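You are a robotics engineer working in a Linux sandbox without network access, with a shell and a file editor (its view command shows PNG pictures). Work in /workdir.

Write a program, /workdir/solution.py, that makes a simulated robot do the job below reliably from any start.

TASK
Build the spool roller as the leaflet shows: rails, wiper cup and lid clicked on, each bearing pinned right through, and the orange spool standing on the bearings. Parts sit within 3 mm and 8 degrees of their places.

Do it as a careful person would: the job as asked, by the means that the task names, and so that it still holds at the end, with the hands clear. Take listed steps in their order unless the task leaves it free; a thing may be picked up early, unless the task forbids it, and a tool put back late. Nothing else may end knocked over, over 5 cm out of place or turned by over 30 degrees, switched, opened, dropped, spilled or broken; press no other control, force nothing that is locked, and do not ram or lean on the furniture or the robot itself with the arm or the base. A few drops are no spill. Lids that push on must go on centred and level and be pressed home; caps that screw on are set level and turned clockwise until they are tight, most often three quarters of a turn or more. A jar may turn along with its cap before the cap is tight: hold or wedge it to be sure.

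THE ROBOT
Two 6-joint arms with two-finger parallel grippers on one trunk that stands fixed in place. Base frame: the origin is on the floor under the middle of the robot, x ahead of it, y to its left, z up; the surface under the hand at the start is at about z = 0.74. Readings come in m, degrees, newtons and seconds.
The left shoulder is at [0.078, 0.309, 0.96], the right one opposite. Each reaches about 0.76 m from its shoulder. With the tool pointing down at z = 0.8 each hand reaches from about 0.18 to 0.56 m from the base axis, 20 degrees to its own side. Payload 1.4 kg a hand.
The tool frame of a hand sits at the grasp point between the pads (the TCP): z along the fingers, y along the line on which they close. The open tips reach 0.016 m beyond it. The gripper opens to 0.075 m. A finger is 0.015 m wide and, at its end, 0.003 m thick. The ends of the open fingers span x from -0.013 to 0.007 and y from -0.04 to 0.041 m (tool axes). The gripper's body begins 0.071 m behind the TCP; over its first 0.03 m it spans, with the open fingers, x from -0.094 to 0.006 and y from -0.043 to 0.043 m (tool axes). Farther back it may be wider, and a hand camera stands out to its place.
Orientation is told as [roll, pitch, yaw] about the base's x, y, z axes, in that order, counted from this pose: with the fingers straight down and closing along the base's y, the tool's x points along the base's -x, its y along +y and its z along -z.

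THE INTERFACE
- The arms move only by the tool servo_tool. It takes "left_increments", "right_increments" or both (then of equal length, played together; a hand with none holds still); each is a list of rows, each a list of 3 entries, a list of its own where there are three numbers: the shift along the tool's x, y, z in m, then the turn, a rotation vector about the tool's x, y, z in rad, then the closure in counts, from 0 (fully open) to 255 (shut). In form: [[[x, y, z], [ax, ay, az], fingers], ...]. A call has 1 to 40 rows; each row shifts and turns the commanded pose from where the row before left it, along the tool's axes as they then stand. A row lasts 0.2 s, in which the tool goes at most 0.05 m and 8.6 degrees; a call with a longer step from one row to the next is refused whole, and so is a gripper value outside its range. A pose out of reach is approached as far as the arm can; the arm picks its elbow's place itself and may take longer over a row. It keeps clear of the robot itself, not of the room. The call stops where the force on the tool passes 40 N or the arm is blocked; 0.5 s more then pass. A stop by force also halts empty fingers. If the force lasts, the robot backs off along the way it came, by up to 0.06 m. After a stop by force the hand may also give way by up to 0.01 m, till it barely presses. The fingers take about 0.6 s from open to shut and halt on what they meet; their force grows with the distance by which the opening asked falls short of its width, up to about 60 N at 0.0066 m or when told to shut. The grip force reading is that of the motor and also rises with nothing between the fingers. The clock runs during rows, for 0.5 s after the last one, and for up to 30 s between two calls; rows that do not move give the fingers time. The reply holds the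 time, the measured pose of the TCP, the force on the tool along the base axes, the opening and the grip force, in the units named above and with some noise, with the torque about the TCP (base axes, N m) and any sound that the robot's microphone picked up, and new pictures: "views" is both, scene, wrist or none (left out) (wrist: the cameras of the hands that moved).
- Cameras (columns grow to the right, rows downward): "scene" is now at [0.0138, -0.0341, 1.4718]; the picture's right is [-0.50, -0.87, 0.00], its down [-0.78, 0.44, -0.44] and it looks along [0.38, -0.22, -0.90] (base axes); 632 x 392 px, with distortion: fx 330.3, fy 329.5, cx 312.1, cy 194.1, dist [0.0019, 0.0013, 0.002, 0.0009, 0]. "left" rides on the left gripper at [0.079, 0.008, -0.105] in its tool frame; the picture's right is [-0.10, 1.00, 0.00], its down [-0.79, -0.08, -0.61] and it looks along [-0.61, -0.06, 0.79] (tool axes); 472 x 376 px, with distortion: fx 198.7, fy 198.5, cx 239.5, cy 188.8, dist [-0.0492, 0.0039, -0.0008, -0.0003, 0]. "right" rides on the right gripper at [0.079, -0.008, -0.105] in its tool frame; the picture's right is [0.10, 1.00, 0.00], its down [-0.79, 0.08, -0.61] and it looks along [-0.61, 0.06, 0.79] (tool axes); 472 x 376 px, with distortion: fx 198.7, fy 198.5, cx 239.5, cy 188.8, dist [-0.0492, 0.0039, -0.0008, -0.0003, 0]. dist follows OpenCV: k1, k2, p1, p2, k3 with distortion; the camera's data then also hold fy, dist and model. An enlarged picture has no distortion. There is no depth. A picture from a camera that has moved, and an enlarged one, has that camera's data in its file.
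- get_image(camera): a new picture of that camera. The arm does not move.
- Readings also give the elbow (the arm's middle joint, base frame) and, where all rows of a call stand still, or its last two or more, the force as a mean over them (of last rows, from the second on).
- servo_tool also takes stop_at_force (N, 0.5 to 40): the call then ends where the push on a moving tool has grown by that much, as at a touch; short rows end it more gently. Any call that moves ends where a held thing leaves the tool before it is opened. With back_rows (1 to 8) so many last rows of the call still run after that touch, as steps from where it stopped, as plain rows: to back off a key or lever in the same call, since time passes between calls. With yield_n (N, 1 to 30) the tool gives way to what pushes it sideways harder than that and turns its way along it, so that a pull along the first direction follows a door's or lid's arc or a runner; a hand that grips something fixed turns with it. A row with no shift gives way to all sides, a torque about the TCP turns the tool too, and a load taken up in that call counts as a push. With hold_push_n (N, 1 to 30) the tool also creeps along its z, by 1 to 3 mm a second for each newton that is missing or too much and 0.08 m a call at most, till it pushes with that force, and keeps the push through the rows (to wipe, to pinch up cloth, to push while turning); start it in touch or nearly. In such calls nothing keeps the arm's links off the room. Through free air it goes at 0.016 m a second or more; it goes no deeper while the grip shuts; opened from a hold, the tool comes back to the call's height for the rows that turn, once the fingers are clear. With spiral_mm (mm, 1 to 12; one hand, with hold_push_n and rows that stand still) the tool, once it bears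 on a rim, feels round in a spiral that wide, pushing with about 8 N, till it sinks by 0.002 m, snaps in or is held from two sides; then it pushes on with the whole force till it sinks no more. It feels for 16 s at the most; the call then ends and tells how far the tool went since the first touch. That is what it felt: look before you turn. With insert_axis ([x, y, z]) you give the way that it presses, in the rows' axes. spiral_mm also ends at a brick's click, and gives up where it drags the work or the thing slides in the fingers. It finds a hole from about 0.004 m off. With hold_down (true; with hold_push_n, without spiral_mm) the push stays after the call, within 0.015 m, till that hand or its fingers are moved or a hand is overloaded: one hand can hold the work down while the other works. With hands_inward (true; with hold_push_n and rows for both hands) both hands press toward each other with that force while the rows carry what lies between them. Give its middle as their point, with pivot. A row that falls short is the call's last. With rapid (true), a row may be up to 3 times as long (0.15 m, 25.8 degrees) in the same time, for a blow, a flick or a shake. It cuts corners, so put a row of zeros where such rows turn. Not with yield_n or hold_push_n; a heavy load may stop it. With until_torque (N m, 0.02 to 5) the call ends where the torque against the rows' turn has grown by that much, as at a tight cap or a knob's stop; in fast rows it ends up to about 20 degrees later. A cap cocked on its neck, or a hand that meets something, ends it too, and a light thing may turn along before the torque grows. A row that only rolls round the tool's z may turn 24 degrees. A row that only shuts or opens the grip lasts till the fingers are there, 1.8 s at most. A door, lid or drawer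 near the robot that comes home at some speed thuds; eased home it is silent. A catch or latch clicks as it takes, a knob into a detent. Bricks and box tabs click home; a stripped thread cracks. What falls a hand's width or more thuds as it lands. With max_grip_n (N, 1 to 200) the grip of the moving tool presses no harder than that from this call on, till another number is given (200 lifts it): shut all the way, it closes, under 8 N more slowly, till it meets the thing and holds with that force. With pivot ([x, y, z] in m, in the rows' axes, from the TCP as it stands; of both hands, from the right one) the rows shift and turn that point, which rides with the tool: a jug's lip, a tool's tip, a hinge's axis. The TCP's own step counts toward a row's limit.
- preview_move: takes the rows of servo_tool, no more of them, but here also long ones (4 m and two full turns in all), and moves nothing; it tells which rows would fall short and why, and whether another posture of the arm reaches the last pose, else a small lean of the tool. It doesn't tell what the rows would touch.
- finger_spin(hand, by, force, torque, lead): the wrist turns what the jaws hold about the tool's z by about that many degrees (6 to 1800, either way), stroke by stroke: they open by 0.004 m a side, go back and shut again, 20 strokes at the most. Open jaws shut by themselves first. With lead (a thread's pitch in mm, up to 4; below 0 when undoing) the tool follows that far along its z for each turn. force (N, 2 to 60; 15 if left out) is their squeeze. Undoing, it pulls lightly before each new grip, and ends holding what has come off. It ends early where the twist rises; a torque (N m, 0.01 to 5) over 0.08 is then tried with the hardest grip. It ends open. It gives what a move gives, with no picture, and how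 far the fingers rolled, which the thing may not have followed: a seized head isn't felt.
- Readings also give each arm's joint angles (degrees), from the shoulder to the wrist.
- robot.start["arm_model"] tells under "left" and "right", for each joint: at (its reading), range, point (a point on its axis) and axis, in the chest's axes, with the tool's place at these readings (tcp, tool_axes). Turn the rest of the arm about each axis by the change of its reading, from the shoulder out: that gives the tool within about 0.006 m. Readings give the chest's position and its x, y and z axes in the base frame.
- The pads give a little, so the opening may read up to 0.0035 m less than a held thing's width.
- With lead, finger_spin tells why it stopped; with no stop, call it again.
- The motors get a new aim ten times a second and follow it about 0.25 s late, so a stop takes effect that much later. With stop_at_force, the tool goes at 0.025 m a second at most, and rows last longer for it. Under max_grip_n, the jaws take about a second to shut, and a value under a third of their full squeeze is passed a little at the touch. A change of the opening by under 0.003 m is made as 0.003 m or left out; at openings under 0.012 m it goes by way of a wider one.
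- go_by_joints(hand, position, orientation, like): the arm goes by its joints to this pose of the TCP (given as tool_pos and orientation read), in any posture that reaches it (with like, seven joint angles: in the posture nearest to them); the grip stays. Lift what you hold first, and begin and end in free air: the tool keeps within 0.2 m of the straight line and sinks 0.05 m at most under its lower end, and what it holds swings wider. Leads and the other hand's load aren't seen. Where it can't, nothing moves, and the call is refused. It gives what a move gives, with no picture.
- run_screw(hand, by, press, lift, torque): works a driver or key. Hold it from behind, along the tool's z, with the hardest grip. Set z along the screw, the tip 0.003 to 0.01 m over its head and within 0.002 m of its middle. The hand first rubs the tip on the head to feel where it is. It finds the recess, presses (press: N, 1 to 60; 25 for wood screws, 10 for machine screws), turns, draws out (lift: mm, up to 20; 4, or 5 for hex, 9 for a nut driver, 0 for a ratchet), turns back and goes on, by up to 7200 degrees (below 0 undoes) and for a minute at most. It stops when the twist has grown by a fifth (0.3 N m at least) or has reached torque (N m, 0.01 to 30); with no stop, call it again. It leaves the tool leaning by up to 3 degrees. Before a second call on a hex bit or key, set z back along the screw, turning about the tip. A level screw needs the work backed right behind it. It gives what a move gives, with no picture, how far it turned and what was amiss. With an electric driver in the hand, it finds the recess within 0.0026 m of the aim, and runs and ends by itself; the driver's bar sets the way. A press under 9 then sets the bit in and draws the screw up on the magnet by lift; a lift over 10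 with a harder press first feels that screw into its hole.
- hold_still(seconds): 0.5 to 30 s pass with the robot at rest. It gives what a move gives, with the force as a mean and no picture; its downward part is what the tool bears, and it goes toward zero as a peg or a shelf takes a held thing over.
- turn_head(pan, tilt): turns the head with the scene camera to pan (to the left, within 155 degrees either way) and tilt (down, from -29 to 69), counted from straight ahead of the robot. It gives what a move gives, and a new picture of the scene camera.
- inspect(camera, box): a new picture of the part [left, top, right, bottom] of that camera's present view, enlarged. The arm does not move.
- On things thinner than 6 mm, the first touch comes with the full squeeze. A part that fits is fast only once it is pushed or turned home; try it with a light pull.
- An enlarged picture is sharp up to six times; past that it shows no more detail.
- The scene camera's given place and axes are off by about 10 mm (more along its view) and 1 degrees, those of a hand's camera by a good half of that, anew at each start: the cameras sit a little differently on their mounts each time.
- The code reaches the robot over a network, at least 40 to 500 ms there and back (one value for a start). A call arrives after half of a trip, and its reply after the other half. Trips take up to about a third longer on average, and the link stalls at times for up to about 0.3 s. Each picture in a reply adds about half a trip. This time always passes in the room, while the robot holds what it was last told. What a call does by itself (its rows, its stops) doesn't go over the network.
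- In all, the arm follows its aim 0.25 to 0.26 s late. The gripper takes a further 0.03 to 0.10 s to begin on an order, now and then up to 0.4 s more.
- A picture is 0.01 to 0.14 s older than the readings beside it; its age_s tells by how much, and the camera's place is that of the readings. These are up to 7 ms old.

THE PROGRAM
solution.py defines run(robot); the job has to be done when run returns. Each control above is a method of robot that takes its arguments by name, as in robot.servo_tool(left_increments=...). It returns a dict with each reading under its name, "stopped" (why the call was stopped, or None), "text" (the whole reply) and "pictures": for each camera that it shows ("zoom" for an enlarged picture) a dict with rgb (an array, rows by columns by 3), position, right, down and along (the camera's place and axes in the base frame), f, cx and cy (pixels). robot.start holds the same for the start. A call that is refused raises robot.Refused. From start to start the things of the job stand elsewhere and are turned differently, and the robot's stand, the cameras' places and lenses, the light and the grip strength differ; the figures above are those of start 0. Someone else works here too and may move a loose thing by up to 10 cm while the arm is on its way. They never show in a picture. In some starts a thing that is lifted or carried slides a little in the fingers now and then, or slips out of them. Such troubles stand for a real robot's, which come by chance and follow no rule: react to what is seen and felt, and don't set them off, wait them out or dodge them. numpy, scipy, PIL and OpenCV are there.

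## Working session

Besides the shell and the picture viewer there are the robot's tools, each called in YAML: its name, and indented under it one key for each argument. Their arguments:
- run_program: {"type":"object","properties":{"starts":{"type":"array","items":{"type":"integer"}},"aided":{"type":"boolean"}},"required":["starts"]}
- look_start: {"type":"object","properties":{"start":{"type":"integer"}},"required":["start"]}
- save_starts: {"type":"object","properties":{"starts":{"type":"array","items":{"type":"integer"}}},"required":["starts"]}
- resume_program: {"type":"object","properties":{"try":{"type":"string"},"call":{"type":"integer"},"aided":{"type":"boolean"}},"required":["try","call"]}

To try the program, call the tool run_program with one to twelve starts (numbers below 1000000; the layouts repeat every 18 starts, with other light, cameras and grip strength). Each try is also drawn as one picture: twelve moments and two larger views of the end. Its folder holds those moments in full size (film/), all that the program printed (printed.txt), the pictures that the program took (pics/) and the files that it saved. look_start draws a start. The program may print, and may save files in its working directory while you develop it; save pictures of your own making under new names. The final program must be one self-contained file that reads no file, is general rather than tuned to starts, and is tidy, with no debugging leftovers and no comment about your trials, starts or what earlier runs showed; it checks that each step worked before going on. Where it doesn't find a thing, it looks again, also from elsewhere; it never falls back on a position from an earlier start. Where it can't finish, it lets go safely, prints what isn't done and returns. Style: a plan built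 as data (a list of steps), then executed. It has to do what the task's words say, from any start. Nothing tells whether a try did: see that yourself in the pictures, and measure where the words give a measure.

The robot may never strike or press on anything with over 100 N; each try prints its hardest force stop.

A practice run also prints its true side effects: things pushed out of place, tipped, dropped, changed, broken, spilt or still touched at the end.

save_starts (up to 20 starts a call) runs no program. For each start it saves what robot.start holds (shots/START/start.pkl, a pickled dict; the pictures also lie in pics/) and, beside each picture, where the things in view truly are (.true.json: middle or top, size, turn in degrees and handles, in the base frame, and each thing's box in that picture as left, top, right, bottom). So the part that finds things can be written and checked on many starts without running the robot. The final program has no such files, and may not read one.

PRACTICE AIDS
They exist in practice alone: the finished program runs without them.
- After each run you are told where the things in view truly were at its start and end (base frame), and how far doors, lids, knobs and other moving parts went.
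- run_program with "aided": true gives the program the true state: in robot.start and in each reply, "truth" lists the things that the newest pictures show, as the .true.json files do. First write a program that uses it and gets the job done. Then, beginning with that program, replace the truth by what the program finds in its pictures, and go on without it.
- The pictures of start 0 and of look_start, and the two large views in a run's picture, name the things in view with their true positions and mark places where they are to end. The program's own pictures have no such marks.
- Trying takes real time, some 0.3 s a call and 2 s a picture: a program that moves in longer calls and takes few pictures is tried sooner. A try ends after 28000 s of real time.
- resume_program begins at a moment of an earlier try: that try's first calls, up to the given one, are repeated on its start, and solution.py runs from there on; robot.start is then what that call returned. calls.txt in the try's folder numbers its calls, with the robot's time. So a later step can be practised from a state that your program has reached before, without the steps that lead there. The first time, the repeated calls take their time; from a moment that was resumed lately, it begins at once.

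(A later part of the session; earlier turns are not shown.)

```bash
cd /workdir; cat src/p4_parts.py src/p5_survey.py
```

```text
# ---------------------------------------------------------------- parts, grips and seats

@dataclass
class Grip:
    hold: np.ndarray        # the part's pose in the tool's frame
    width: float            # mm
    cost: float = 0.0
    for_fitting: bool = True


def grip(anchor, closing, approach, pad, width, **more):
    """The grip that puts a point of the part (mm) between the pads at pad (the tool's x and z, mm)."""
    R = np.c_[np.cross(closing, approach), closing, approach]
    return Grip(shift(pad[0], 0, pad[1]) @ inv(pose(R, np.array(anchor) * MM)), width, **more)


def from_above(lean):
    return spin(-np.radians(lean) * EY) @ -EZ


def all_round(anchor, closing, pad, width, step=15):
    """Grips from every side, for taking a part out of a tight spot or turning it over."""
    return [grip(anchor, closing, spin(np.radians(a) * closing) @ np.cross(closing, EX), pad, width,
                 cost=1.0, for_fitting=False) for a in range(0, 360, step)]


@dataclass
class Rest:
    """A way for a part to lie on the bench."""
    turned: np.ndarray
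    yaws: range
    lift: float = 0         # mm that a holder keeps it off the table
    holder: Shape = None
    steady: bool = True     # whether the part may be set down like this
    lit_above: float = -1   # mm over the table from where it shows its colour


@dataclass(eq=False)
class Kind:
    name: str
    colour: str
    shape: Shape
    symmetries: np.ndarray
    rests: list
    grips: list
    squeeze: float = 200

    @property
    def centre(self):
        return (self.shape.skin.min(0) + self.shape.skin.max(0)) / 2

    @property
    def size(self):
        return np.ptp(self.shape.skin, axis=0).max()

    def resting(self, rest):
        """The part's pose when it rests over the origin of the table's plane."""
        T = rest.turned @ pose(p=-self.centre)
        return moved(T, (rest.lift * MM - apply(T, self.shape.skin)[:, 2].min()) * EZ)


UPRIGHT, ON_EDGE, UPSIDE_DOWN = np.eye(4), turn(EX, 90), turn(EX, 180)
ANY_WAY, HALF_ROUND, ALL_ROUND = range(1), range(0, 180, 10), range(0, 360, 10)
ROUND = turn(EZ, np.arange(0, 360, 5))
ROUND_BOTH_WAYS = np.concatenate([ROUND, UPSIDE_DOWN @ ROUND])
LEANS = range(0, 50, 5)
CUP_RESTS = [Rest(UPRIGHT, ANY_WAY), Rest(ON_EDGE, ALL_ROUND), Rest(UPSIDE_DOWN, ANY_WAY, steady=False)]

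BASE = Kind("base", "pale", base_shape(), UPRIGHT[None], [Rest(UPRIGHT, ALL_ROUND)], [])
RAIL = Kind(
    "rail", "blue", rail_shape(), turn(EZ, [0, 180]),
    [Rest(UPRIGHT, HALF_ROUND), Rest(ON_EDGE, ALL_ROUND), Rest(turn(EY, 90), ALL_ROUND),
     Rest(UPSIDE_DOWN, HALF_ROUND, steady=False)],
    [*(grip((x, 0, 20), EY, from_above(a), (-2, 6), 20.5, cost=abs(x) / 20) for a in LEANS for x in (0, -12)),
     *(g for x in (-40, 0, 40) for g in all_round((x, 0, 18), EY, (-2, 7), 20.5)),
     *(grip((x, 0, 17.75), EZ, spin(np.radians(a) * EZ) @ EY, (-1, 10), 35.5, cost=1.0, for_fitting=False)
       for x in (-25, 25) for a in range(0, 360, 15))])
BEARING = Kind(
    "bearing", "pale", bearing_shape(), ROUND_BOTH_WAYS,
    [Rest(ON_EDGE, HALF_ROUND, 3, Shape().box((-32, 32), (-14, 14), (0, 12)), lit_above=27),
     Rest(ON_EDGE, HALF_ROUND, lit_above=24), Rest(UPRIGHT, ANY_WAY)],
    [grip((0, 0, 0), EZ, EX, (1.5, 14.5), 9),
     *(grip((0, 0, 0), EY, from_above(a), (x, 14), 30, cost=1.0, for_fitting=False)
       for a, x in ((45, 3.5), (55, 3.5), (35, 3.5), (-35, -4.5)))])
PIN = Kind(
    "pin", "pale", pin_shape(), ROUND,
    [Rest(ON_EDGE, ALL_ROUND, 11, Shape().box((-24, 24), (-17, 14), (0, 4)).box((-8, 8), (-11, -6), (0, 19))),
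     Rest(turn(EX, 99), ALL_ROUND), Rest(UPRIGHT, ANY_WAY, steady=False)],
    [*(grip((0, 0, -6), EY, from_above(90 + a), (-0.5, 10.5), 16, cost=abs(a - 10) / 20) for a in (0, 5, 10)),
     *all_round((0, 0, -5), EY, (0, 11.5), 16)])
CUP = Kind("cup", "green", cup_shape(), ROUND, CUP_RESTS,
           [*(grip((0, 0, 13), EY, from_above(a), (0, 8), 29.5) for a in LEANS),
            *all_round((0, 0, 13), EY, (0, 8), 29.5)])
PLUG = Kind("plug", "yellow", plug_shape(), ROUND_BOTH_WAYS, [Rest(UPRIGHT, ANY_WAY), Rest(ON_EDGE, HALF_ROUND)],
            [grip((0, 0, 7), EY, from_above(a), (1, 11), 18.9) for a in LEANS], squeeze=12)
LID = Kind("lid", "green", lid_shape(), ROUND, CUP_RESTS,
           [*(grip((0, 0, 12), EY, from_above(a), (0, 8), 29.5) for a in LEANS),
            *all_round((0, 0, 10), EY, (0, 10), 29.5)])
SPOOL = Kind(
    "spool", "orange", spool_shape(), ROUND_BOTH_WAYS,
    [Rest(ON_EDGE, HALF_ROUND, 6, Shape().box((-53, 53), (-28, 28), (0, 26))), Rest(ON_EDGE, HALF_ROUND, steady=False)],
    [grip((0, 0, 0), EZ, EX, (-3, 50), 44)])
KINDS = [BASE, RAIL, SPOOL, CUP, LID, PLUG, PIN, BEARING]


@dataclass(eq=False)
class Part:
    kind: Kind
    pose: np.ndarray

    @property
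    def body(self):
        return self.kind.shape, self.pose

    @property
    def middle(self):
        return apply(self.pose, self.kind.centre)


@dataclass(eq=False)
class Seat:
    """A step of the plan: where a part belongs, in the base plate's frame, and how it gets there."""
    name: str
    kind: Kind
    pose: np.ndarray
    way_in: np.ndarray
    travel: float           # mm from the first touch to the seat
    let_go: float = 0       # mm short of the seat where the fingers may leave it
    clicks: bool = False    # it is pressed until it snaps
    pinched: bool = False   # it is started by hand, and then pinched home between the fingertips
    keyed: bool = False     # a square socket underneath has to meet a square peg

    @property
    def symmetries(self):
        return turn(EZ, range(0, 360, 90)) if self.keyed else self.kind.symmetries


DECK = 11.7
AXLE = DECK + 27
SIDES = {"left": 1, "right": -1}
CORNERS = [(f"{end} {side}", x, y) for side, y in SIDES.items() for end, x in (("far", 65), ("near", -19))]

PLAN = [
    *(Seat(f"{side} rail", RAIL, shift(23, 20.5 * y, DECK), -EZ, 9, clicks=True) for side, y in SIDES.items()),
    *(Seat(f"{name} bearing", BEARING, shift(x, 20.5 * y, AXLE - 0.7) @ ON_EDGE, -EZ, 24.2, let_go=14)
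      for name, x, y in CORNERS),
    *(Seat(f"{name} pin", PIN, shift(x, 30.75 * y, AXLE) @ turn(EX, 90 * y), -y * EY, 23, let_go=13, pinched=True)
      for name, x, y in CORNERS),
    Seat("wiper cup", CUP, shift(-71, 0, DECK), -EZ, 9, clicks=True, keyed=True),
    Seat("felt plug", PLUG, shift(-71, 0, DECK + 25), -EZ, 17, let_go=4),
    Seat("wiper lid", LID, shift(-71, 0, DECK + 22), -EZ, 16, clicks=True),
    Seat("spool", SPOOL, shift(23, 0, AXLE + 73.9) @ ON_EDGE, -EZ, 14),
]


# ---------------------------------------------------------------- finding the parts

def largest_patch(mask):
    labels, count = ndimage.label(mask)
    return labels == np.bincount(labels[mask], minlength=2).argmax() if count else mask


def mat_bounds(view):
    """The mat's least and greatest x and y."""
    patch = largest_patch(ndimage.binary_opening(view.mat, iterations=int(view.f / 300) + 1))
    if patch.sum() < 500:
        raise Trouble("the mat is not in view")
    points = view.ground(np.argwhere(patch)[:, ::-1])[:, :2]
    return np.percentile(points, (0.5, 99.5), axis=0)


def bench_view(robot, pan):
    """The head camera's whole picture, and a sharp one of the mat, pieced together from enlarged ones."""
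    whole = robot.turn_head(pan=pan, tilt=55)["pictures"]["scene"]
    overview = View(whole)
    xs, ys = (mat_bounds(overview) + [(-0.07, -0.1), (0.01, 0.17)]).T
    corners = overview.pixels(np.array(list(product(xs, ys, (TABLE, TABLE + 0.06)))))
    low, high = corners.min(0).clip(0), np.minimum(corners.max(0), overview.size)
    zoom = min(6, 1250 / overview.f)
    tile = overview.size / zoom
    size, centre = tuple(((high - low) * zoom).astype(int)), (overview.centre - low) * zoom
    rgb = np.zeros(size[::-1] + (3,), np.uint8)
    counts = np.ceil((high - low) / (tile - 8)).astype(int)
    for corner in product(*map(np.linspace, low - 4, high + 4 - tile, counts)):
        corner = np.clip(corner, 0, overview.size - tile)
        piece = robot.inspect(camera="scene", box=[*corner.tolist(), *(corner + tile).tolist()])["pictures"]["zoom"]
        (left, top), (right, bottom) = corner.astype(int), (corner + tile).astype(int)
        gain = whole["rgb"][top:bottom, left:right].mean((0, 1)) / piece["rgb"].mean((0, 1))
        scale = overview.f * zoom / piece["f"]
        placing = np.c_[scale * np.eye(2), centre - scale * np.array([piece["cx"], piece["cy"]])]
        cv2.warpAffine((piece["rgb"] * gain).clip(0, 255).astype(np.uint8), placing, size, rgb,
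                       cv2.INTER_LINEAR, cv2.BORDER_TRANSPARENT)
    return overview, View(dict(whole, rgb=rgb, f=overview.f * zoom, cx=centre[0], cy=centre[1]))


def find_leaflet(view, bounds):
    guess = pose(p=(bounds[1, 0], bounds[:, 1].mean(), TABLE))
    shape = leaflet_shape()
    fits = [fit(view, [(shape, T)], [], T, spread((20, 30, 0.1), (0.1, 0.1, 6)))
            for T in (guess @ shift(y=y) for y in (-120, -40, 40, 120))]
    best = int(np.argmax([f.match for f in fits]))
    log("  leaflet", [round(f.match, 2) for f in fits])  #D
    return shape, fits[best].change @ guess @ shift(y=(-120, -40, 40, 120)[best])


TINTS = {"mat": (-0.29, -0.12), "grey": (0, -0.03), "wood": (0.26, -0.32), "yellow": (0.11, -0.68),
         "orange": (0.56, -0.66), "blue": (-0.6, 0.16), "green": (-0.28, -0.52)}


def colour_masks(view):
    """Sorts the pixels by the logarithms of red and blue over green."""
    logs = np.log(blur(view.rgb, 1) + 6)
    nearest = np.argmin([np.linalg.norm(logs[..., ::2] - logs[..., 1:2] - t, axis=2) for t in TINTS.values()], 0)
    masks = {name: nearest == k for k, name in enumerate(TINTS)}
    shade = logs[..., 1] - np.median(logs[..., 1][view.mat] if view.mat.any() else logs[..., 1])
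    return dict(masks, pale=masks["grey"] & (shade > -0.05), dark=~view.mat & (shade < -0.25) | (shade < -0.9))


def filled(view, hulls, corner, size):
    """The pixels that convex hulls cover in a window of the view."""
    mask = np.zeros(tuple(size)[::-1], np.uint8)
    for hull in hulls:
        pixels = (view.pixels(hull) - corner).clip(-5000, 5000)
        cv2.fillConvexPoly(mask, cv2.convexHull(np.round(4 * pixels).astype(np.int32)), 1, shift=2)
    return mask


def silhouette(view, bodies):
    return filled(view, [apply(T, hull) for shape, T in bodies for hull in shape.hulls], (0, 0), view.size)


def stamp(view, mask, kind, T, lit_above):
    """How well a kind's silhouette fits the mask near a pose, and the pose where it fits best."""
    middle = apply(T, kind.centre)
    scale = view.f / np.linalg.norm(middle - view.eye)
    hulls = [points[points[:, 2] > TABLE + lit_above * MM] for points in (apply(T, h) for h in kind.shape.hulls)]
    outline = view.pixels(np.vstack(hulls))
    corner = np.floor(outline.min(0) - 4 * MM * scale).astype(int)
    size = np.ceil(outline.max(0) + 4 * MM * scale).astype(int) - corner
    reach = int(0.4 * kind.size * scale)
    window = cv2.warpAffine(mask, np.c_[np.eye(2), reach - corner], tuple((size + 2 * reach).tolist()))
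    scores = cv2.matchTemplate(window, filled(view, hulls, corner, size), cv2.TM_CCOEFF_NORMED)
    _, score, _, where = cv2.minMaxLoc(scores)
    return score, moved(T, view.ground(view.pixels(middle) + where - reach, middle[2] - TABLE) - middle)


def explained(view, body):
    """The share of the picture's edges within a body's silhouette that are the body's own."""
    near = np.zeros(view.size[::-1], np.uint8)
    near[tuple(np.round(view.pixels(visible_edges(view, [body], [], 1)[0])).astype(int).T[::-1])] = 1
    inside = cv2.erode(silhouette(view, [body]), np.ones((3, 3))) > 0
    strength = (np.sqrt(view.tensor(1)[inside][:, ::2].sum(1)) - 0.12).clip(0, 0.3)
    return (strength @ cv2.dilate(near, np.ones((4, 4)))[inside] + 1) / (strength.sum() + 1)


@dataclass
class Find:
    score: float
    part: Part
    holders: list


def examine(view, masks, kind, pixel, others):
    """The ways in which the patch around a pixel could be a part of the given kind."""
    finds = []
    for rest in kind.rests:
        resting = kind.resting(rest)
        foot = view.ground(pixel, apply(resting, kind.centre)[2]) * (1, 1, 0) + TABLE * EZ
        score, T = max((stamp(view, masks[kind.colour], kind, moved(turn(EZ, yaw) @ resting, foot), rest.lit_above)
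                        for yaw in rest.yaws), key=lambda found: found[0])
        holders = [(rest.holder, T @ inv(resting))] if rest.holder else []
        around = silhouette(view, holders) > silhouette(view, [(kind.shape, T)])
        if score > 0.4 and masks["dark"][around].sum() >= 0.25 * around.sum():
            finds.append(Find(score - 0.15 * (not rest.steady), Part(kind, T), holders))
            if holders:
                break
    finds = [find for find in finds if find.score > max(f.score for f in finds) - 0.2]
    for find in finds:
        found = fit(view, [find.part.body], others + find.holders, pose(p=find.part.middle),
                    spread((2.5, 2.5, 0.2), (0.2, 0.2, 6)), seeds=2)
        find.part.pose = found.change @ find.part.pose
        log("    ", kind.name, find.part.middle / MM, "stamp %.2f match %.2f expl %.2f" % (find.score, found.match, explained(view, find.part.body) if found.count >= 20 else 0))  #D
        find.holders = [(shape, found.change @ T) for shape, T in find.holders]
        find.score = (find.score + 2 * found.match + explained(view, find.part.body)) / 4 if found.count >= 20 else 0
    return finds


def find_parts(view, wanted, known, bounds):
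    """Finds as many as it can of the wanted kinds, within the bounds and apart from the known bodies."""
    wanted, known, masks, finds = list(wanted), list(known), colour_masks(view), []
    scale = view.f / (view.eye[2] - TABLE) / 1.3
    brush = cv2.getStructuringElement(cv2.MORPH_ELLIPSE, (2 * round(1.3 * MM * scale) + 1,) * 2)
    for group in ([BASE], [RAIL], [SPOOL], [CUP, LID], [PLUG], [PIN, BEARING]):
        colour = group[0].colour
        while any(kind in wanted for kind in group):
            free = masks[colour] > cv2.dilate(silhouette(view, known), brush)
            masks[colour] = cv2.morphologyEx(free.astype(np.uint8), cv2.MORPH_OPEN, brush)
            _, _, sizes, pixels = cv2.connectedComponentsWithStats(masks[colour])
            readings = []
            for area, pixel in zip(sizes[1:, 4], pixels[1:]):
                point = view.ground(pixel, 10 * MM)
                breadth = np.sqrt(area) * np.linalg.norm(point - view.eye) / view.f
                if ((bounds[0] < point[:2]) & (point[:2] < bounds[1])).all():
                    options = [find for kind in group if kind in wanted and 0.2 < breadth / kind.size < 1.6
                               for find in examine(view, masks, kind, pixel, known)]
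                    readings += sorted(options, key=lambda find: -find.score)[:1]
            before = len(finds)
            for find in sorted(readings, key=lambda find: -find.score):
                apart = all(np.linalg.norm(find.part.middle - other.part.middle) > 14 * MM for other in finds)
                if find.score > 0.55 and find.part.kind in wanted and apart:
                    wanted.remove(find.part.kind)
                    known.append(find.part.body)
                    finds.append(find)
            if len(finds) == before:
                break
    return finds
```

```bash
cd /workdir; cat src/p6_reach.py src/dbg.py dev/t_plan.py dev/data.py dev/t_find.py
```

```text
# ---------------------------------------------------------------- choosing grips and ways

LOOK_BACK = 55      # mm that the hand stands back from a part to look at it
SLACK = 6           # mm between each open finger and the part
HARDEST_PUSH = 32   # newtons
DETOUR = 2.5        # the cost of setting a part down on the way


def clearance(points, bodies):
    """The least distance of points from the table and from the bodies."""
    least = points[:, 2].min() - TABLE
    for shape, T in bodies:
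        least = min(least, shape.distance(apply(inv(T), points)))
    return least


def hand_is_clear(poses, gap, bodies, margin=0):
    """Whether the hand keeps off everything; the farther from the fingertips, the wider the berth."""
    skin = hand_shape(round(gap), True).skin
    back = -skin[:, 2] / MM
    return all(clearance(apply(np.array(poses), skin[zone]).reshape(-1, 3), bodies) >= (berth + margin) * MM
               for zone, berth in ((back <= 11, 1), ((back > 11) & (back <= 60), 2.5), (back > 60, 5)))


def awkwardness(arm, poses, lift=0 * EZ, back=0, force=0 * EZ):
    """The cost of tool poses from which an arm also has to lift, to stand back, and to press."""
    outline = np.vstack(hand_shape(20, True).hulls)
    tilt = angle(poses[..., :3, 2], -EZ)
    usable = tilt < 62
    usable[usable] = (poses[usable][:, 2, :3] @ outline.T).min(1) + poses[usable][:, 2, 3] > TABLE
    costs, poses = np.full(usable.shape, np.inf), poses[usable]
    if len(poses):
        q, lifted, behind = arm.joints_for(np.array([poses, moved(poses, lift), poses @ shift(z=-back)]))
        room = arm.chain.room(np.array([q, lifted, behind])).min(0)
        room = np.minimum(room, arm.chain.room(q + arm.lean_into(q, force)) + 3)
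        wrist = np.degrees(q[:, 4:]) / (60, 120)
        cost = (tilt[usable] / 30) ** 2 + 3 * np.exp(-room.clip(0) / 5) + (wrist ** 2).sum(1)
        costs[usable] = np.where(room > 2.5, cost, np.inf)
    return costs


def cheapest(poses, costs, is_clear):
    for k in np.argsort(costs)[:24]:
        if np.isfinite(costs[k]) and is_clear(poses[k]):
            return costs[k], poses[k]
    return np.inf, None


def best_pick(arm, kind, place, grip, bodies):
    """The cost and the tool's pose for taking a part from a place, or for setting it down there."""
    poses = place @ kind.symmetries @ inv(grip.hold)
    return cheapest(poses, awkwardness(arm, poses, 22 * MM * EZ, LOOK_BACK), lambda T: hand_is_clear(
        [T @ shift(z=-d) for d in (0, 10, 25, LOOK_BACK)], grip.width + 2 * SLACK, bodies))


def best_fitting(arm, seat, frame, grip, bodies):
    """The cost and the tool's pose for putting a held part on its seat."""
    way_in = frame[:3, :3] @ seat.way_in
    poses = frame @ seat.pose @ seat.symmetries @ inv(grip.hold)
    out, end = -way_in * (seat.travel + 20) * MM, -way_in * seat.let_go * MM
    costs = awkwardness(arm, poses, out, 25, way_in * 25 * seat.clicks)
    return cheapest(poses, costs, lambda T: hand_is_clear(
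        [moved(T, end), moved(T, out), moved(T, end) @ shift(z=-20)], grip.width + 6, bodies))


def free_spots(arms, part, bounds, bodies):
    """A few places on the mat, well apart, where both arms can reach a part that is set down."""
    xs, ys = (np.arange(low + 0.035, high - 0.035, 0.02) for low, high in bounds.T)
    spots = np.array([(x, y, TABLE) for x, y in product(xs, ys)])
    ground = np.vstack([apply(T, shape.skin) for shape, T in bodies])[:, :2]
    room = KDTree(ground).query(spots[:, :2])[0] - part.kind.size / 2
    reach = np.max([np.linalg.norm((spots - arm.chain.origin)[:, :2], axis=1) for arm in arms], 0)
    merit = np.minimum(room, 0.045) - 0.5 * reach.clip(0.42) - 0.05 * np.linalg.norm(spots - part.middle, axis=1)
    chosen = []
    for k in np.argsort(-merit):
        if len(chosen) < 6 and room[k] > 8 * MM and all(np.linalg.norm(spots[k] - s) > 0.07 for s in chosen):
            chosen.append(spots[k])
    return chosen


@dataclass
class Carry:
    cost: float
    part: Part
    arm: Arm
    grip: Grip
    stop: np.ndarray        # where the part is set down to be taken anew, or None if it goes to its seat


def plan_carry(arms, part, seat, frame, spots, bodies):
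    """The first carry of the cheapest route from a part's place to its seat, or None. Places and grips
    form a graph; a link's cost is first guessed without regard to obstacles, and checked once it is used."""
    kind = part.kind
    hands = [(arm, g) for arm in arms for g in kind.grips if spots or g.for_fitting]
    places = [part.pose] + [moved(turn(EZ, yaw) @ kind.resting(rest), spot) for spot in spots for rest in kind.rests
                            if rest.steady and not rest.holder for yaw in rest.yaws[::2]]
    turned = np.array(places)[:, None] @ kind.symmetries[::1 + len(kind.symmetries) // 36]
    guesses = np.array([awkwardness(arm, turned @ inv(g.hold), 22 * MM * EZ, LOOK_BACK).min(1) for arm, g in hands])
    extra = np.array([0.01 + g.cost for _, g in hands])
    count, end = len(places), len(places) + len(hands)
    links = np.full((end + 1, end + 1), np.inf)
    links[:count, count:end] = guesses.T + extra
    links[count:end, 1:count] = guesses[:, 1:] + DETOUR
    links[count:end, end] = [0.01 if g.for_fitting else np.inf for _, g in hands]
    checked = set()
    while len(checked) < 400:
        costs, before = dijkstra(links, indices=0, return_predecessors=True)
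        if not np.isfinite(costs[end]):
            break
        route = [end]
        while route[0]:
            route.insert(0, before[route[0]])
        unchecked = [link for link in map(tuple, map(sorted, zip(route, route[1:]))) if link not in checked]
        if not unchecked:
            return Carry(costs[end], part, *hands[route[1] - count], None if route[2] == end else places[route[2]])
        a, b = unchecked[-1] if unchecked[-1][1] == end else unchecked[0]
        checked.add((a, b))
        if b == end:
            arm, g = hands[a - count]
            links[a, b] = 0.01 + max(best_fitting(arm, seat, frame, replace(g, hold=g.hold @ turn(EZ, key)), bodies)[0]
                                     for key in range(0, 90 if seat.keyed else 1, 15))
        else:
            arm, g = hands[b - count]
            cost = best_pick(arm, kind, places[a], g, bodies)[0]
            links[a, b], links[b, a] = cost + extra[b - count], cost + DETOUR if a else np.inf
    log("   no route", len(checked))  #D
    return None


def way_through_air(arm, goal, load, bodies):
    """Postures from where the arm is to the goal, as low as keeps the hand and its load clear."""
    skin = np.vstack([hand_shape(round(arm.gap), True).skin, *(apply(T, s.skin) for s, T in load)])
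    ends = np.array([arm.q, arm.joints_for(goal)])
    if not arm.chain.room(ends[1]) > -1:
        raise Trouble("a place is out of the arm's reach")
    up = np.zeros((2, 6))
    up[:, 1:3] = EZ @ np.linalg.pinv(arm.chain.levers(ends)[:, 1:3], rcond=0.05)
    at_ends = [clearance(apply(T, skin), bodies) for T in arm.pose_at(ends)]
    best, widest = None, -np.inf
    for rise in ((0, 0), (20, 20), (40, 40), (0, 60), (60, 0), (70, 70), (40, 120), (120, 40), (120, 120), (180, 180)):
        tops = np.clip(ends + up * np.array(rise)[:, None] * MM, arm.chain.low + 0.03, arm.chain.high - 0.03)
        corners = [ends[0], *tops, ends[1]]
        way = np.vstack([np.linspace(a, b, int(np.abs((b - a) * STIFFNESS ** 0.5).max() / 0.3) + 2)[1:]
                         for a, b in zip(corners, corners[1:]) if np.abs(b - a).max() > 1e-6] or ends[1:])
        poses = arm.pose_at(way)
        from_ends = np.linalg.norm(poses[:, None, :3, 3] - arm.pose_at(ends)[:, :3, 3], axis=2)
        wanted = np.minimum((at_ends + 0.15 * from_ends).min(1) - 1.5 * MM, 20 * MM)
        spare = np.inf
        for T, need in zip(poses, wanted):
            spare = min(spare, clearance(apply(T, skin), bodies) - need)
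            if spare < widest:
                break
        if spare > widest:
            best, widest = way, spare
        if widest >= 0:
            break
    log("   way rise", rise, "spare %.1f" % (widest / MM), len(best))  #D
    return best


import pickle, os, time
np.set_printoptions(precision=2, suppress=True, linewidth=200)
DBG = dict(out=None, n=0, views=[], moves=[], calls=0, tag='', t=0, fits=0, truth=None)
def log(*a):
    if DBG['out'] is None: DBG['out'] = open('log.txt', 'w')
    print(*a, file=DBG['out'], flush=True)
def log_reply(arm, reply):
    DBG['t'] = reply['time_s']; DBG['last'] = {k: v for k, v in reply.items() if k != 'pictures'}
    DBG['moves'].append((arm.side, arm.aim.copy(), arm.q.copy(), reply[arm.side + '_ft_force'], arm.gap, DBG['tag']))
    extra = [l for l in reply['text'].split('\n') if l and not l.startswith(('left_', 'right_', 'left joints', 'right joints', 'chest', 'head', 'time_s', 'truth', 'stops so far'))]
    if extra or reply['stopped']: log('   !!', reply['time_s'], reply['stopped'], extra)
def keep_view(view, arm, reply):
    DBG['n'] += 1; view.n = DBG['n']; DBG['fits'] = 0
    if reply.get('truth'): DBG['truth'] = reply['truth']
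    os.makedirs('v', exist_ok=True)
    side = getattr(arm, 'side', 'head')
    pickle.dump(dict(picture=reply['pictures']['zoom'], T=view.T.copy(), side=side, tag=DBG['tag'], tool=getattr(arm, 'pose', None), gap=getattr(arm, 'gap', None), truth=reply.get('truth')), open('v/%03d.pkl' % view.n, 'wb'))
    log('  view', view.n, side, DBG['tag'], 't', DBG['t'], 'call', DBG['calls'])
def overlay(view, bodies, others, im=None, colour=(0, 0, 255)):
    im = view.rgb[..., ::-1].copy() if im is None else im
    for a in view.pixels(visible_edges(view, bodies, others, 5)[0]): cv2.circle(im, tuple(np.round(a * 16).astype(int)), 8, colour, -1, cv2.LINE_AA, 4)
    return im
def show_fit(view, bodies, others, frame, best):
    log('   fit match %.2f n %d surprise %.1f' % (best.match, best.count, best.surprise), untwist(inv(frame) @ best.change @ frame) / spread(1, 1))
    if not hasattr(view, 'n'): return
    view.drawn = overlay(view, [(s, best.change @ T) for s, T in bodies], others, getattr(view, 'drawn', None), [(0, 0, 255), (255, 0, 255), (0, 255, 255)][DBG['fits'] % 3])
    DBG['fits'] += 1
    cv2.imwrite('v/%03d.png' % view.n, view.drawn)
def save_view(view): cv2.imwrite('v/%03d.png' % view.n, getattr(view, 'drawn', view.rgb[..., ::-1]))
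class Counted:
    def __init__(s, robot): s.robot = robot; s.start = robot.start; s.Refused = robot.Refused
    def __getattr__(s, name):
        if name in ('robot',) or name.startswith('__'): raise AttributeError(name)
        f = getattr(s.robot, name)
        def call(**kw):
            DBG['calls'] += 1
            return f(**kw)
        return call
    def __getstate__(s): return {}
def checkpoint(job, name):
    DBG['tag'] = name; log('==', name, 't', DBG['t'], 'call', DBG['calls'])
    with open('cp_%s.pkl' % name.replace(' ', '_'), 'wb') as f: Saver(f).dump((job, DBG['calls'], DBG['n']))
    pickle.dump(DBG['moves'], open('moves.pkl', 'wb'))
def named():
    G = {k: v for k, v in globals().items() if isinstance(v, (Kind, Shape)) or (isinstance(v, type) and v.__module__ == __name__)}
    G.update({'seat ' + x.name: x for x in PLAN}); G.update({'shape ' + v.name: v.shape for v in list(G.values()) if isinstance(v, Kind)})
    return G
class Saver(pickle.Pickler):
    def __init__(s, f): super().__init__(f); s.ids = {id(v): k for k, v in named().items()}
    def persistent_id(s, o): return 'robot' if isinstance(o, Counted) else s.ids.get(id(o))
def load(robot, path):
    G = dict(named(), robot=robot)
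    class Loader(pickle.Unpickler):
        def persistent_load(s, k): return G[k]
    job, DBG['calls'], DBG['n'] = Loader(open(path, 'rb')).load()
    return job
import sys; sys.path.insert(0,'/workdir/dev')
from data import *
class R: pass
def world(L,leaf_dx=.14):
    r=R(); r.start=pickle.load(open('/workdir/shots/%d/start.pkl'%L,'rb')); arms=[Arm(r,h) for h in SIDES]
    parts=[]; fixed=[]
    for t in truth(L):
        c=np.array(t['centre']); n=t['name']; on=pose(p=(c[0],c[1],TABLE))
        def put(kind,k,yaw):
            rest=kind.rests[k]; G=on@turn(EZ,yaw); parts.append(Part(kind,G@kind.resting(rest)))
            if rest.holder: fixed.append((rest.holder,G))
        if 'roller base' in n: base=on
        if 'rail' in n: put(RAIL,int(t['tilt']>45),t['yaw']+90 if t['tilt']<45 else -18)
        if 'bearing' in n: put(BEARING,0,0)
        if 'pin' in n: put(PIN,0,0)
        if 'wiper cup' in n: put(CUP,0,0)
        if 'wiper lid' in n: put(LID,0,0)
        if 'plug' in n: put(PLUG,0,0)
        if 'spool' in n: put(SPOOL,0,5)
    fixed+=[(leaflet_shape(),base@shift(leaf_dx*1000,60,0)),(BASE.shape,base)]
    return arms,parts,fixed,base,np.array(BASES[L])+[(-.19,-.305),(.16,.305)]
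if __name__=='__main__':
  for L in map(int,sys.argv[1:]):
    arms,parts,fixed,base,bounds=world(L); out=[]; t0=time.time()
    if len(parts)!=14: print(L,'parts',len(parts))
    for seat in PLAN:
        desc=''
        for it in range(4):
            cands=[p for p in parts if p.kind is seat.kind]; t=time.time()
            if not cands: break
            others=lambda p:[q.body for q in parts if q is not p]+fixed
            cs=[c for p in cands if (c:=plan_carry(arms,p,seat,base,[],others(p)))]
            if not cs or min(c.cost for c in cs)>7: cs=[c for p in cands if (c:=plan_carry(arms,p,seat,base,free_spots(arms,p,bounds,others(p)),others(p)))]
            if not cs: desc+='FAIL'; parts.remove(cands[0]); break
            c=min(cs,key=lambda c:c.cost); T1=best_pick(c.arm,seat.kind,c.part.pose,c.grip,others(c.part))[1]
            T2=best_fitting(c.arm,seat,base,c.grip,others(c.part))[1] if c.stop is None else best_pick(c.arm,seat.kind,c.stop,c.grip,others(c.part))[1]
            desc+='%s%.0f(%.0f,%.0f)'%(c.arm.side[0].upper(),c.cost,angle(T1[:3,2],-EZ),angle(T2[:3,2],-EZ))+('[%.0fs]'%(time.time()-t) if time.time()-t>8 else '')
            if c.stop is None: parts.remove(c.part); break
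            c.part.pose=c.stop; desc+='>'
        fixed.append((seat.kind.shape,base@seat.pose)); out.append(seat.kind.name[:2]+':'+desc)
    print(L,'%.0fs'%(time.time()-t0),' '.join(out),flush=True)
import sys,json,glob,re; sys.path.insert(0,'/workdir')
from lib import *
BASES={}
for ks,b in {(0,6):(.482,-.11),(1,):(.482,-.06),(2,3,10):(.532,-.06),(4,7,13):(.532,.04),(5,):(.382,-.01),(8,):(.432,-.01),(9,14,16):(.432,.04),(11,):(.382,-.06),(12,15,17):(.482,-.01)}.items():
    for k in ks: BASES[k]=b
def pic(f):
    d=json.load(open(f[:-4]+'.json')); d={k:(np.array(v) if isinstance(v,list) else v) for k,v in d.items()}
    d['rgb']=cv2.imread(f)[...,::-1].copy(); return d
class Replay:
    def __init__(s,folder): s.files=[f for f in sorted(glob.glob(folder+'/pics/*.png')) if '000_' not in f]
    def turn_head(s,**k): return dict(pictures=dict(scene=pic(s.files.pop(0))))
    def inspect(s,**k): return dict(pictures=dict(zoom=pic(s.files.pop(0))))
def truth(layout):
    out={}
    for f in glob.glob('/workdir/shots/%d/pics/*.true.json'%layout):
        for t in json.load(open(f))['things']: out[(t['name'],tuple(t['centre']))]=t
    if not any('roller base' in k[0] for k in out): out['b']=dict(name='roller base',centre=[*BASES[layout],.75],yaw=-90,tilt=0)
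    return list(out.values())
FOLDERS=sorted(glob.glob('/workdir/runs/025_*'))
def layout(folder): return int(folder.split('start')[1])%18
import sys; sys.path.insert(0,'/workdir/dev')
from data import *
import lib
ALL=[BASE]+[s.kind for s in PLAN]
ims=[]
for f in (FOLDERS if len(sys.argv)<2 else [FOLDERS[int(k)] for k in sys.argv[1:]]):
    t=time.time(); o,v=bench_view(Replay(f),0); L=layout(f); log('#####',L)
    T=locate_on_mat(v,np.zeros(2),1.0); T[:2,3]=v.T[:2,3]; o.T=v.T=T; B=mat_bounds(v)
    leaf=find_leaflet(o,B); t1=time.time()
    finds=find_parts(v,ALL,[leaf],B+[(-.07,-.1),(.01,.15)])
    tr=truth(L); base=[x for x in finds if x.part.kind is BASE]
    off=np.r_[base[0].part.pose[:2,3]-BASES[L],0] if base else np.zeros(3); out=[]
    for x in finds:
        c=[np.array(t_['centre']) for t_ in tr if x.part.kind.name in t_['name']]; e=min(c,key=lambda c:np.linalg.norm(c+off-x.part.middle))+off-x.part.middle
        out.append('%s %.2f %.0f%s'%(x.part.kind.name[:3],x.score,np.linalg.norm(e)/MM,'h' if x.holders else ''))
    print(L,len(finds),'%.0f+%.0fs'%(t1-t,time.time()-t1),'|'.join(out))
    im=overlay(v,[x.part.body for x in finds],[]); im=overlay(v,[leaf],[],im,(255,0,255))
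    for x in finds:
        for s,T in x.holders:
            for h in s.hulls: cv2.polylines(im,[cv2.convexHull(v.pixels(apply(T,h)).astype(np.int32))],True,(0,255,255))
    ims.append(im)
cv2.imwrite('/tmp/m.png',ims[0])
```

```bash
cd /workdir; cat dev/x1.py dev/r_pin.py; ls runs shots | head -80
```

```text
def rack_shapes(base):
    b=Shape().box((-113,113),(-15,15),(0,12)); p=Shape().box((-90,90),(-15,15),(0,5))
    return [(b,base@shift(-1,150,0)),(p,base@shift(-7,220,0))]
class Job:
    def __init__(s,robot):
        s.robot=robot; s.arms={h:Arm(robot,h) for h in SIDES}; s.parts=[]; s.fixed=[]
    def bodies(s,*but): return [p.body for p in s.parts if p not in but]+s.fixed
    def travel(s,arm,T,part=None,hold=None):
        arm.get_in_step()
        arm.follow(way_through_air(arm,T,[(part.kind.shape,hold)] if part else [],s.bodies(part)))
    def park(s,arm): s.travel(arm,pose(p=(0.26,0.45*SIDES[arm.side],0.96))@FINGERS_DOWN)
    def survey(s):
        for a in s.arms.values(): s.park(a)
        r=s.robot.turn_head(pan=0,tilt=55)
        for t in {(t['name'],tuple(t['centre'])):t for t in r['truth']+s.robot.start['truth']}.values():
            c=np.array(t['centre']); n=t['name']; on=pose(p=(c[0],c[1],TABLE))
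            if 'base' in n: s.base=Part(BASE,on,True); s.parts.append(s.base)
            if 'rail' in n: s.parts.append(Part(RAIL,on@turn(EZ,t['yaw']+90)))
            if 'bearing' in n: s.parts.append(Part(BEARING,pose(p=c)@ON_EDGE))
            if 'pin' in n: s.parts.append(Part(PIN,pose(p=c)@shift(0,6.9,0)@ON_EDGE))
            if 'cup' in n: s.parts.append(Part(CUP,on))
            if 'lid' in n: s.parts.append(Part(LID,on))
            if 'plug' in n: s.parts.append(Part(PLUG,pose(p=c)))
            if 'spool' in n: s.parts.append(Part(SPOOL,pose(p=c)@ON_EDGE))
        s.fixed=rack_shapes(s.base.pose); s.origin=np.array([0.0,0.01])+BOLD0
        for a in s.arms.values():
            y=SIDES[a.side]; b=s.base.pose[:3,3]
            for k,(dx,dy,z,yaw,lean) in enumerate([(-0.05,0.12,0.17,-20,10),(-0.08,0.08,0.12,-70,0),(-0.02,0.06,0.10,10,25)]):
                s.travel(a,pose(p=b+(dx,y*dy,z))@turn(EZ,y*yaw)@turn(EY,-lean)@FINGERS_DOWN)
                if k==0: log('fingers',a.find_fingers(),untwist(inv(a.given_mount)@a.mount)/spread(1,1))
                v=a.look(apply(a.pose,0.12*EZ),1.3); a.take_bearings(v,s.origin)
                f=fit(v,[s.base.body],s.bodies(s.base)+[a.hand()],s.base.pose,spread((3,3,.2),(.05,.05,1)))
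            s.park(a)
    def truth(s,name):
        return [(t['centre'],t['yaw'],t['tilt']) for t in (DBG['truth'] or []) if name in t['name']]
    def plan(s,seat):
        best=(np.inf,)
        for part in s.parts:
            if part.kind is seat.kind and not part.fitted:
                for arm,g in product(s.arms.values(),part.kind.grips):
                    c1,T1=best_pick(arm,part,g.hold,g.width,s.bodies(part))
                    if c1+g.cost<best[0]:
                        c2,T2=best_place(arm,seat,s.base.pose,g.hold,g.width,s.bodies(part))
                        if c1+c2+g.cost<best[0]: best=(c1+c2+g.cost,part,arm,g,T1,T2)
        return best
    def pick(s,part,arm,g,T):
        for other in s.arms.values():
            if other is not arm: s.park(other)
        arm.set_fingers(g.width+2*SLACK)
        s.travel(arm,T@shift(z=-LOOK_BACK))
        v=arm.look(part.middle,1.3 if part.kind in (RAIL,SPOOL) else 1.8); arm.take_bearings(v,s.origin)
        f=fit(v,[part.body],s.bodies(part)+[arm.hand()],pose(p=part.middle),spread((3,3,.3),(.3,.3,3)))
        part.pose=f.change@part.pose; log('part at',part.pose[:3,3]*1000,s.truth(part.kind.name))
        c,T=best_pick(arm,part,g.hold,g.width,s.bodies(part))
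        arm.settle(T@shift(z=-14),T[:3,3],1.5,2); arm.settle(T,T[:3,3],1.0,3)
        before=arm.pose; arm.set_fingers(0,part.kind.squeeze); log('gap',arm.gap,'moved',untwist(inv(before)@arm.pose)/spread(1,1))
        hold=g.hold@pose(p=(inv(g.hold)@inv(before)@T@g.hold)[:3,3]); hold[1,3]=g.hold[1,3]
        arm.move(moved(arm.pose,22*MM*EZ)); log('gap',arm.gap)
        return hold
    def in_hand(s,v,arm,part,hold):
        f=fit(v,[(part.kind.shape,arm.pose@hold)],[arm.hand()],arm.pose@shift(z=8),spread((1.5,.3,1.5),(.4,2.5,1.5 if part.kind is PIN else .4)))
        return inv(arm.pose)@f.change@arm.pose@hold
    def hover(s,seat,part,arm,g,hold):
        c,T=best_place(arm,seat,s.base.pose,hold,g.width,s.bodies(part)); d=s.base.pose[:3,:3]@seat.way_in
        S=inv(s.base.pose)@T@hold
        s.travel(arm,moved(T,-d*(seat.travel+8)*MM+12*MM*EZ),part,hold)
        arm.settle(moved(T,-d*(seat.travel+7)*MM),T[:3,3],2.5,2)
        point=(s.base.pose@S)[:3,3]
        for it in range(2):
            v=arm.look(point-d*seat.travel*MM,1.5 if part.kind in (RAIL,SPOOL) else 2.5)
            hold=s.in_hand(v,arm,part,hold)
            built=[p.body for p in s.parts if p.fitted]
            f=fit(v,built,[arm.hand(),(part.kind.shape,arm.pose@hold)],pose(p=point),spread((1.2,1.2,.8),(.2,.2,.4)))
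            arm.local=arm.local@inv(arm.pose)@inv(f.change)@arm.pose
            T=s.base.pose@S@inv(hold)
            log('  off',(apply(arm.pose@inv(T),point)-point)/MM, untwist(arm.pose@inv(T))[3:]*57.3)
            arm.settle(moved(T,-d*(seat.travel+2.5)*MM),point,(0.5 if it else 0.8)+np.abs(d),4)
        return T,S,hold,d,point
    def report(s,arm,T,point,tag):
        r=DBG['last']; log(tag,'off',(apply(arm.pose@inv(T),point)-point)/MM,'rot',untwist(arm.pose@inv(T))[3:]*57.3,'F',r[arm.side+'_ft_force'],'gap %.1f'%arm.gap)
    def fit_on(s,seat,forces):
        checkpoint(s,seat.name); t=time.time()
        c,part,arm,g,T1,T2=s.plan(seat); log('plan',arm.side,c,'tilts',angle(T1[:3,2],-EZ),angle(T2[:3,2],-EZ),'cpu',time.time()-t)
        hold=s.pick(part,arm,g,T1)
        T,S,hold,d,point=s.hover(seat,part,arm,g,hold)
        for back in np.arange(seat.travel-2,seat.let_go-1,-4):
            arm.press(moved(T,-d*back*MM),d*0.5,point); s.report(arm,T,point,'in %.0f'%back)
        for F in forces:
            if 'snap' in DBG['last']['text']: log({k:v for k,v in DBG['last'].items() if 'snap' in str(v) and k!='text'}); break
            arm.press(moved(T,-d*seat.let_go*MM),d*F,point,2); s.report(arm,T,point,'F %d'%F)
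        arm.press(arm.pose,0*d,point,3); s.report(arm,T,point,'eased')
        arm.set_fingers(g.width+7); arm.move(arm.pose@shift(z=-30))
        part.pose=s.base.pose@S; part.fitted=True
        v=arm.look(point,1.5 if part.kind in (RAIL,SPOOL) else 2.5); rest=[p.body for p in s.parts if p.fitted and p is not part]
        f=fit(v,rest,[arm.hand(),part.body],pose(p=point),spread((1.2,1.2,.8),(.2,.2,.4))); v.T=inv(f.change)@v.T
        f=fit(v,[part.body],rest+[arm.hand()],pose(p=point),spread(1.5,2))
        log('truth',s.truth(part.kind.name),s.truth('base'))
BOLD0=np.array([0,0.04])
def thread(s,arm,T,d,point,start,stop,radius,limit=11,gain=0.6):
    lag=0; trace=[]; advance=9
    u=unit(np.cross(d,EZ))
    for k in range(24):
        e=(apply(arm.pose@inv(T),point)-point)/MM; a=-e@d; side=np.hypot(e@u,e[2]); trace.append('%.1f(%.1f,%.1f)'%(a,e@u,e[2]))
        if a<stop or lag>limit: break
        step=0.3 if a>23.5 and side>0.9 and k<8 else 2.5
        here,ahead=arm.joints_for(np.array([moved(T,-d*a*MM),moved(T,-d*(a-step)*MM)]))
        aim=arm.aim+gain*(here-arm.q)+ahead-here
        if a<23 and advance<1.5:
            t=np.arange(1,9)[:,None]; ring=radius*MM*np.minimum(1,(9-t)/4)*(np.cos(t*np.pi/2.5+k)*u+np.sin(t*np.pi/2.5+k)*EZ)
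            aims=[*arm.chain.inverse(moved(arm.chain.forward(aim),ring)),aim]
        else: aims=[aim]
        arm.play(aims)
        advance=a+(apply(arm.pose@inv(T),point)-point)@d/MM
        lag=max(0,lag+step-advance) if a<24 else 0
    log('TR r',radius,a<stop,'lag %.0f'%lag,' '.join(trace))
    return a<stop
def pinch(s,arm,seat,out):
    B=s.base.pose; d=B[:3,:3]@seat.way_in; S=B@seat.pose; shoulder=S[:3,3]; y=np.sign(seat.pose[1,3])
    def at(o,gap):
        c=shoulder-d*((12+o)-20.5)/2*MM+3.0*MM*EZ
        return pose(p=c)@turn(EX,-6*y)@turn(EY,-10)@FINGERS_DOWN@shift(z=-15.5)
    g=32.5+out+10; arm.set_fingers(g)
    s.travel(arm,moved(at(out,g),25*MM*EZ)); arm.settle(moved(at(out,g),12*MM*EZ),shoulder,1.5,2)
    v=arm.look(shoulder,2.0); built=[p.body for p in s.parts if p.fitted]
    f=fit(v,built,[arm.hand()],pose(p=shoulder),spread((1.5,1.5,.8),(.2,.2,.4))); arm.local=arm.local@inv(arm.pose)@inv(f.change)@arm.pose
    arm.settle(at(out,g),shoulder,(2,2,1),3); s.report(arm,at(0,0),shoulder,'down')
    save_view(arm.look(shoulder,2.0))
    for o in list(np.arange(out,0,-4))+[0]:
        arm.closure=round(255*(1-(32.5+o-1)/75)); arm.squeeze=12
        arm.play(arm.aims_along([arm.joints_for(at(o,0))])*2,max_grip_n=12); s.report(arm,at(0,0),shoulder,'pinch %.0f'%o)
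    arm.set_fingers(0,12); s.report(arm,at(0,0),shoulder,'shut'); save_view(arm.look(shoulder,2.0))
    arm.set_fingers(42); arm.move(moved(arm.pose,30*MM*EZ)); save_view(arm.look(shoulder,2.0))
def pin(s,seat,offsets):
    checkpoint(s,seat.name)
    c,part,arm,g,T1,T2=s.plan(seat); log('plan',arm.side,c,'tilts',angle(T1[:3,2],-EZ),angle(T2[:3,2],-EZ))
    hold=s.pick(part,arm,g,T1)
    T,S,hold,d,point=s.hover(seat,part,arm,g,hold); log('hold',untwist(inv(g.hold)@hold)/spread(1,1))
    for k,radius in enumerate(offsets):
        U=T
        ok=thread(s,arm,U,d,point,26,14.5,radius)
        if k==len(offsets)-1: break
        arm.bias=np.clip(arm.aim-arm.q,-0.03,0.03)*np.array([0,1,1,0.5,0,0])
        arm.move(moved(U,-d*31*MM)); arm.settle(moved(U,-d*29*MM),point,1.5,2)
        v=arm.look(point-d*20*MM,2.5); hold=s.in_hand(v,arm,part,hold)
        f=fit(v,[p.body for p in s.parts if p.fitted],[arm.hand(),(part.kind.shape,arm.pose@hold)],pose(p=point),spread((1.5,1.5,.8),(.2,.2,.8)))
        arm.local=arm.local@inv(arm.pose)@inv(f.change)@arm.pose; T=s.base.pose@S@inv(hold)
    out=-(apply(arm.pose@inv(T),point)-point)@d/MM
    arm.set_fingers(24); arm.move(arm.pose@shift(z=-30)); log('released at',out); save_view(arm.look(point,2.0)); log(s.truth('pin'),s.truth('base'))
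    if out<19: pinch(s,arm,seat,out)
    part.pose=s.base.pose@S; part.fitted=True; log(s.truth('pin'),s.truth('base'),s.truth('rail'))
def run(robot):
    robot=Counted(robot); job=Job(robot); job.survey()
    for seat in [PLAN[k] for k in (0,4,2)]: job.fit_on(seat,[2,4,6,9,12,15,20] if seat.push else [1.5])
    pin(job,PLAN[8],[2.5,4]*5)
    pin(job,PLAN[6],[2.5,4]*5)
    checkpoint(job,'end')
runs:
002_start14
003_start14
004_start14
005_start14
006_start14
007_start14
008_start10
009_start15
009_start9
010_start14
011_start14
012_start14
013_start14
014_start14
015_start14
016_start14
017_start14
018_start14
019_start14
020_start14
021_start14
022_start14
023_start14
024_start113
024_start118
025_start180
025_start181
025_start182
025_start183
025_start184
025_start185
025_start186
025_start187
025_start188
025_start189
025_start190
025_start191
026_start2
027_start2

shots:
0
1
10
11
12
13
14
15
16
17
2
3
4
5
6
7
8
9
```

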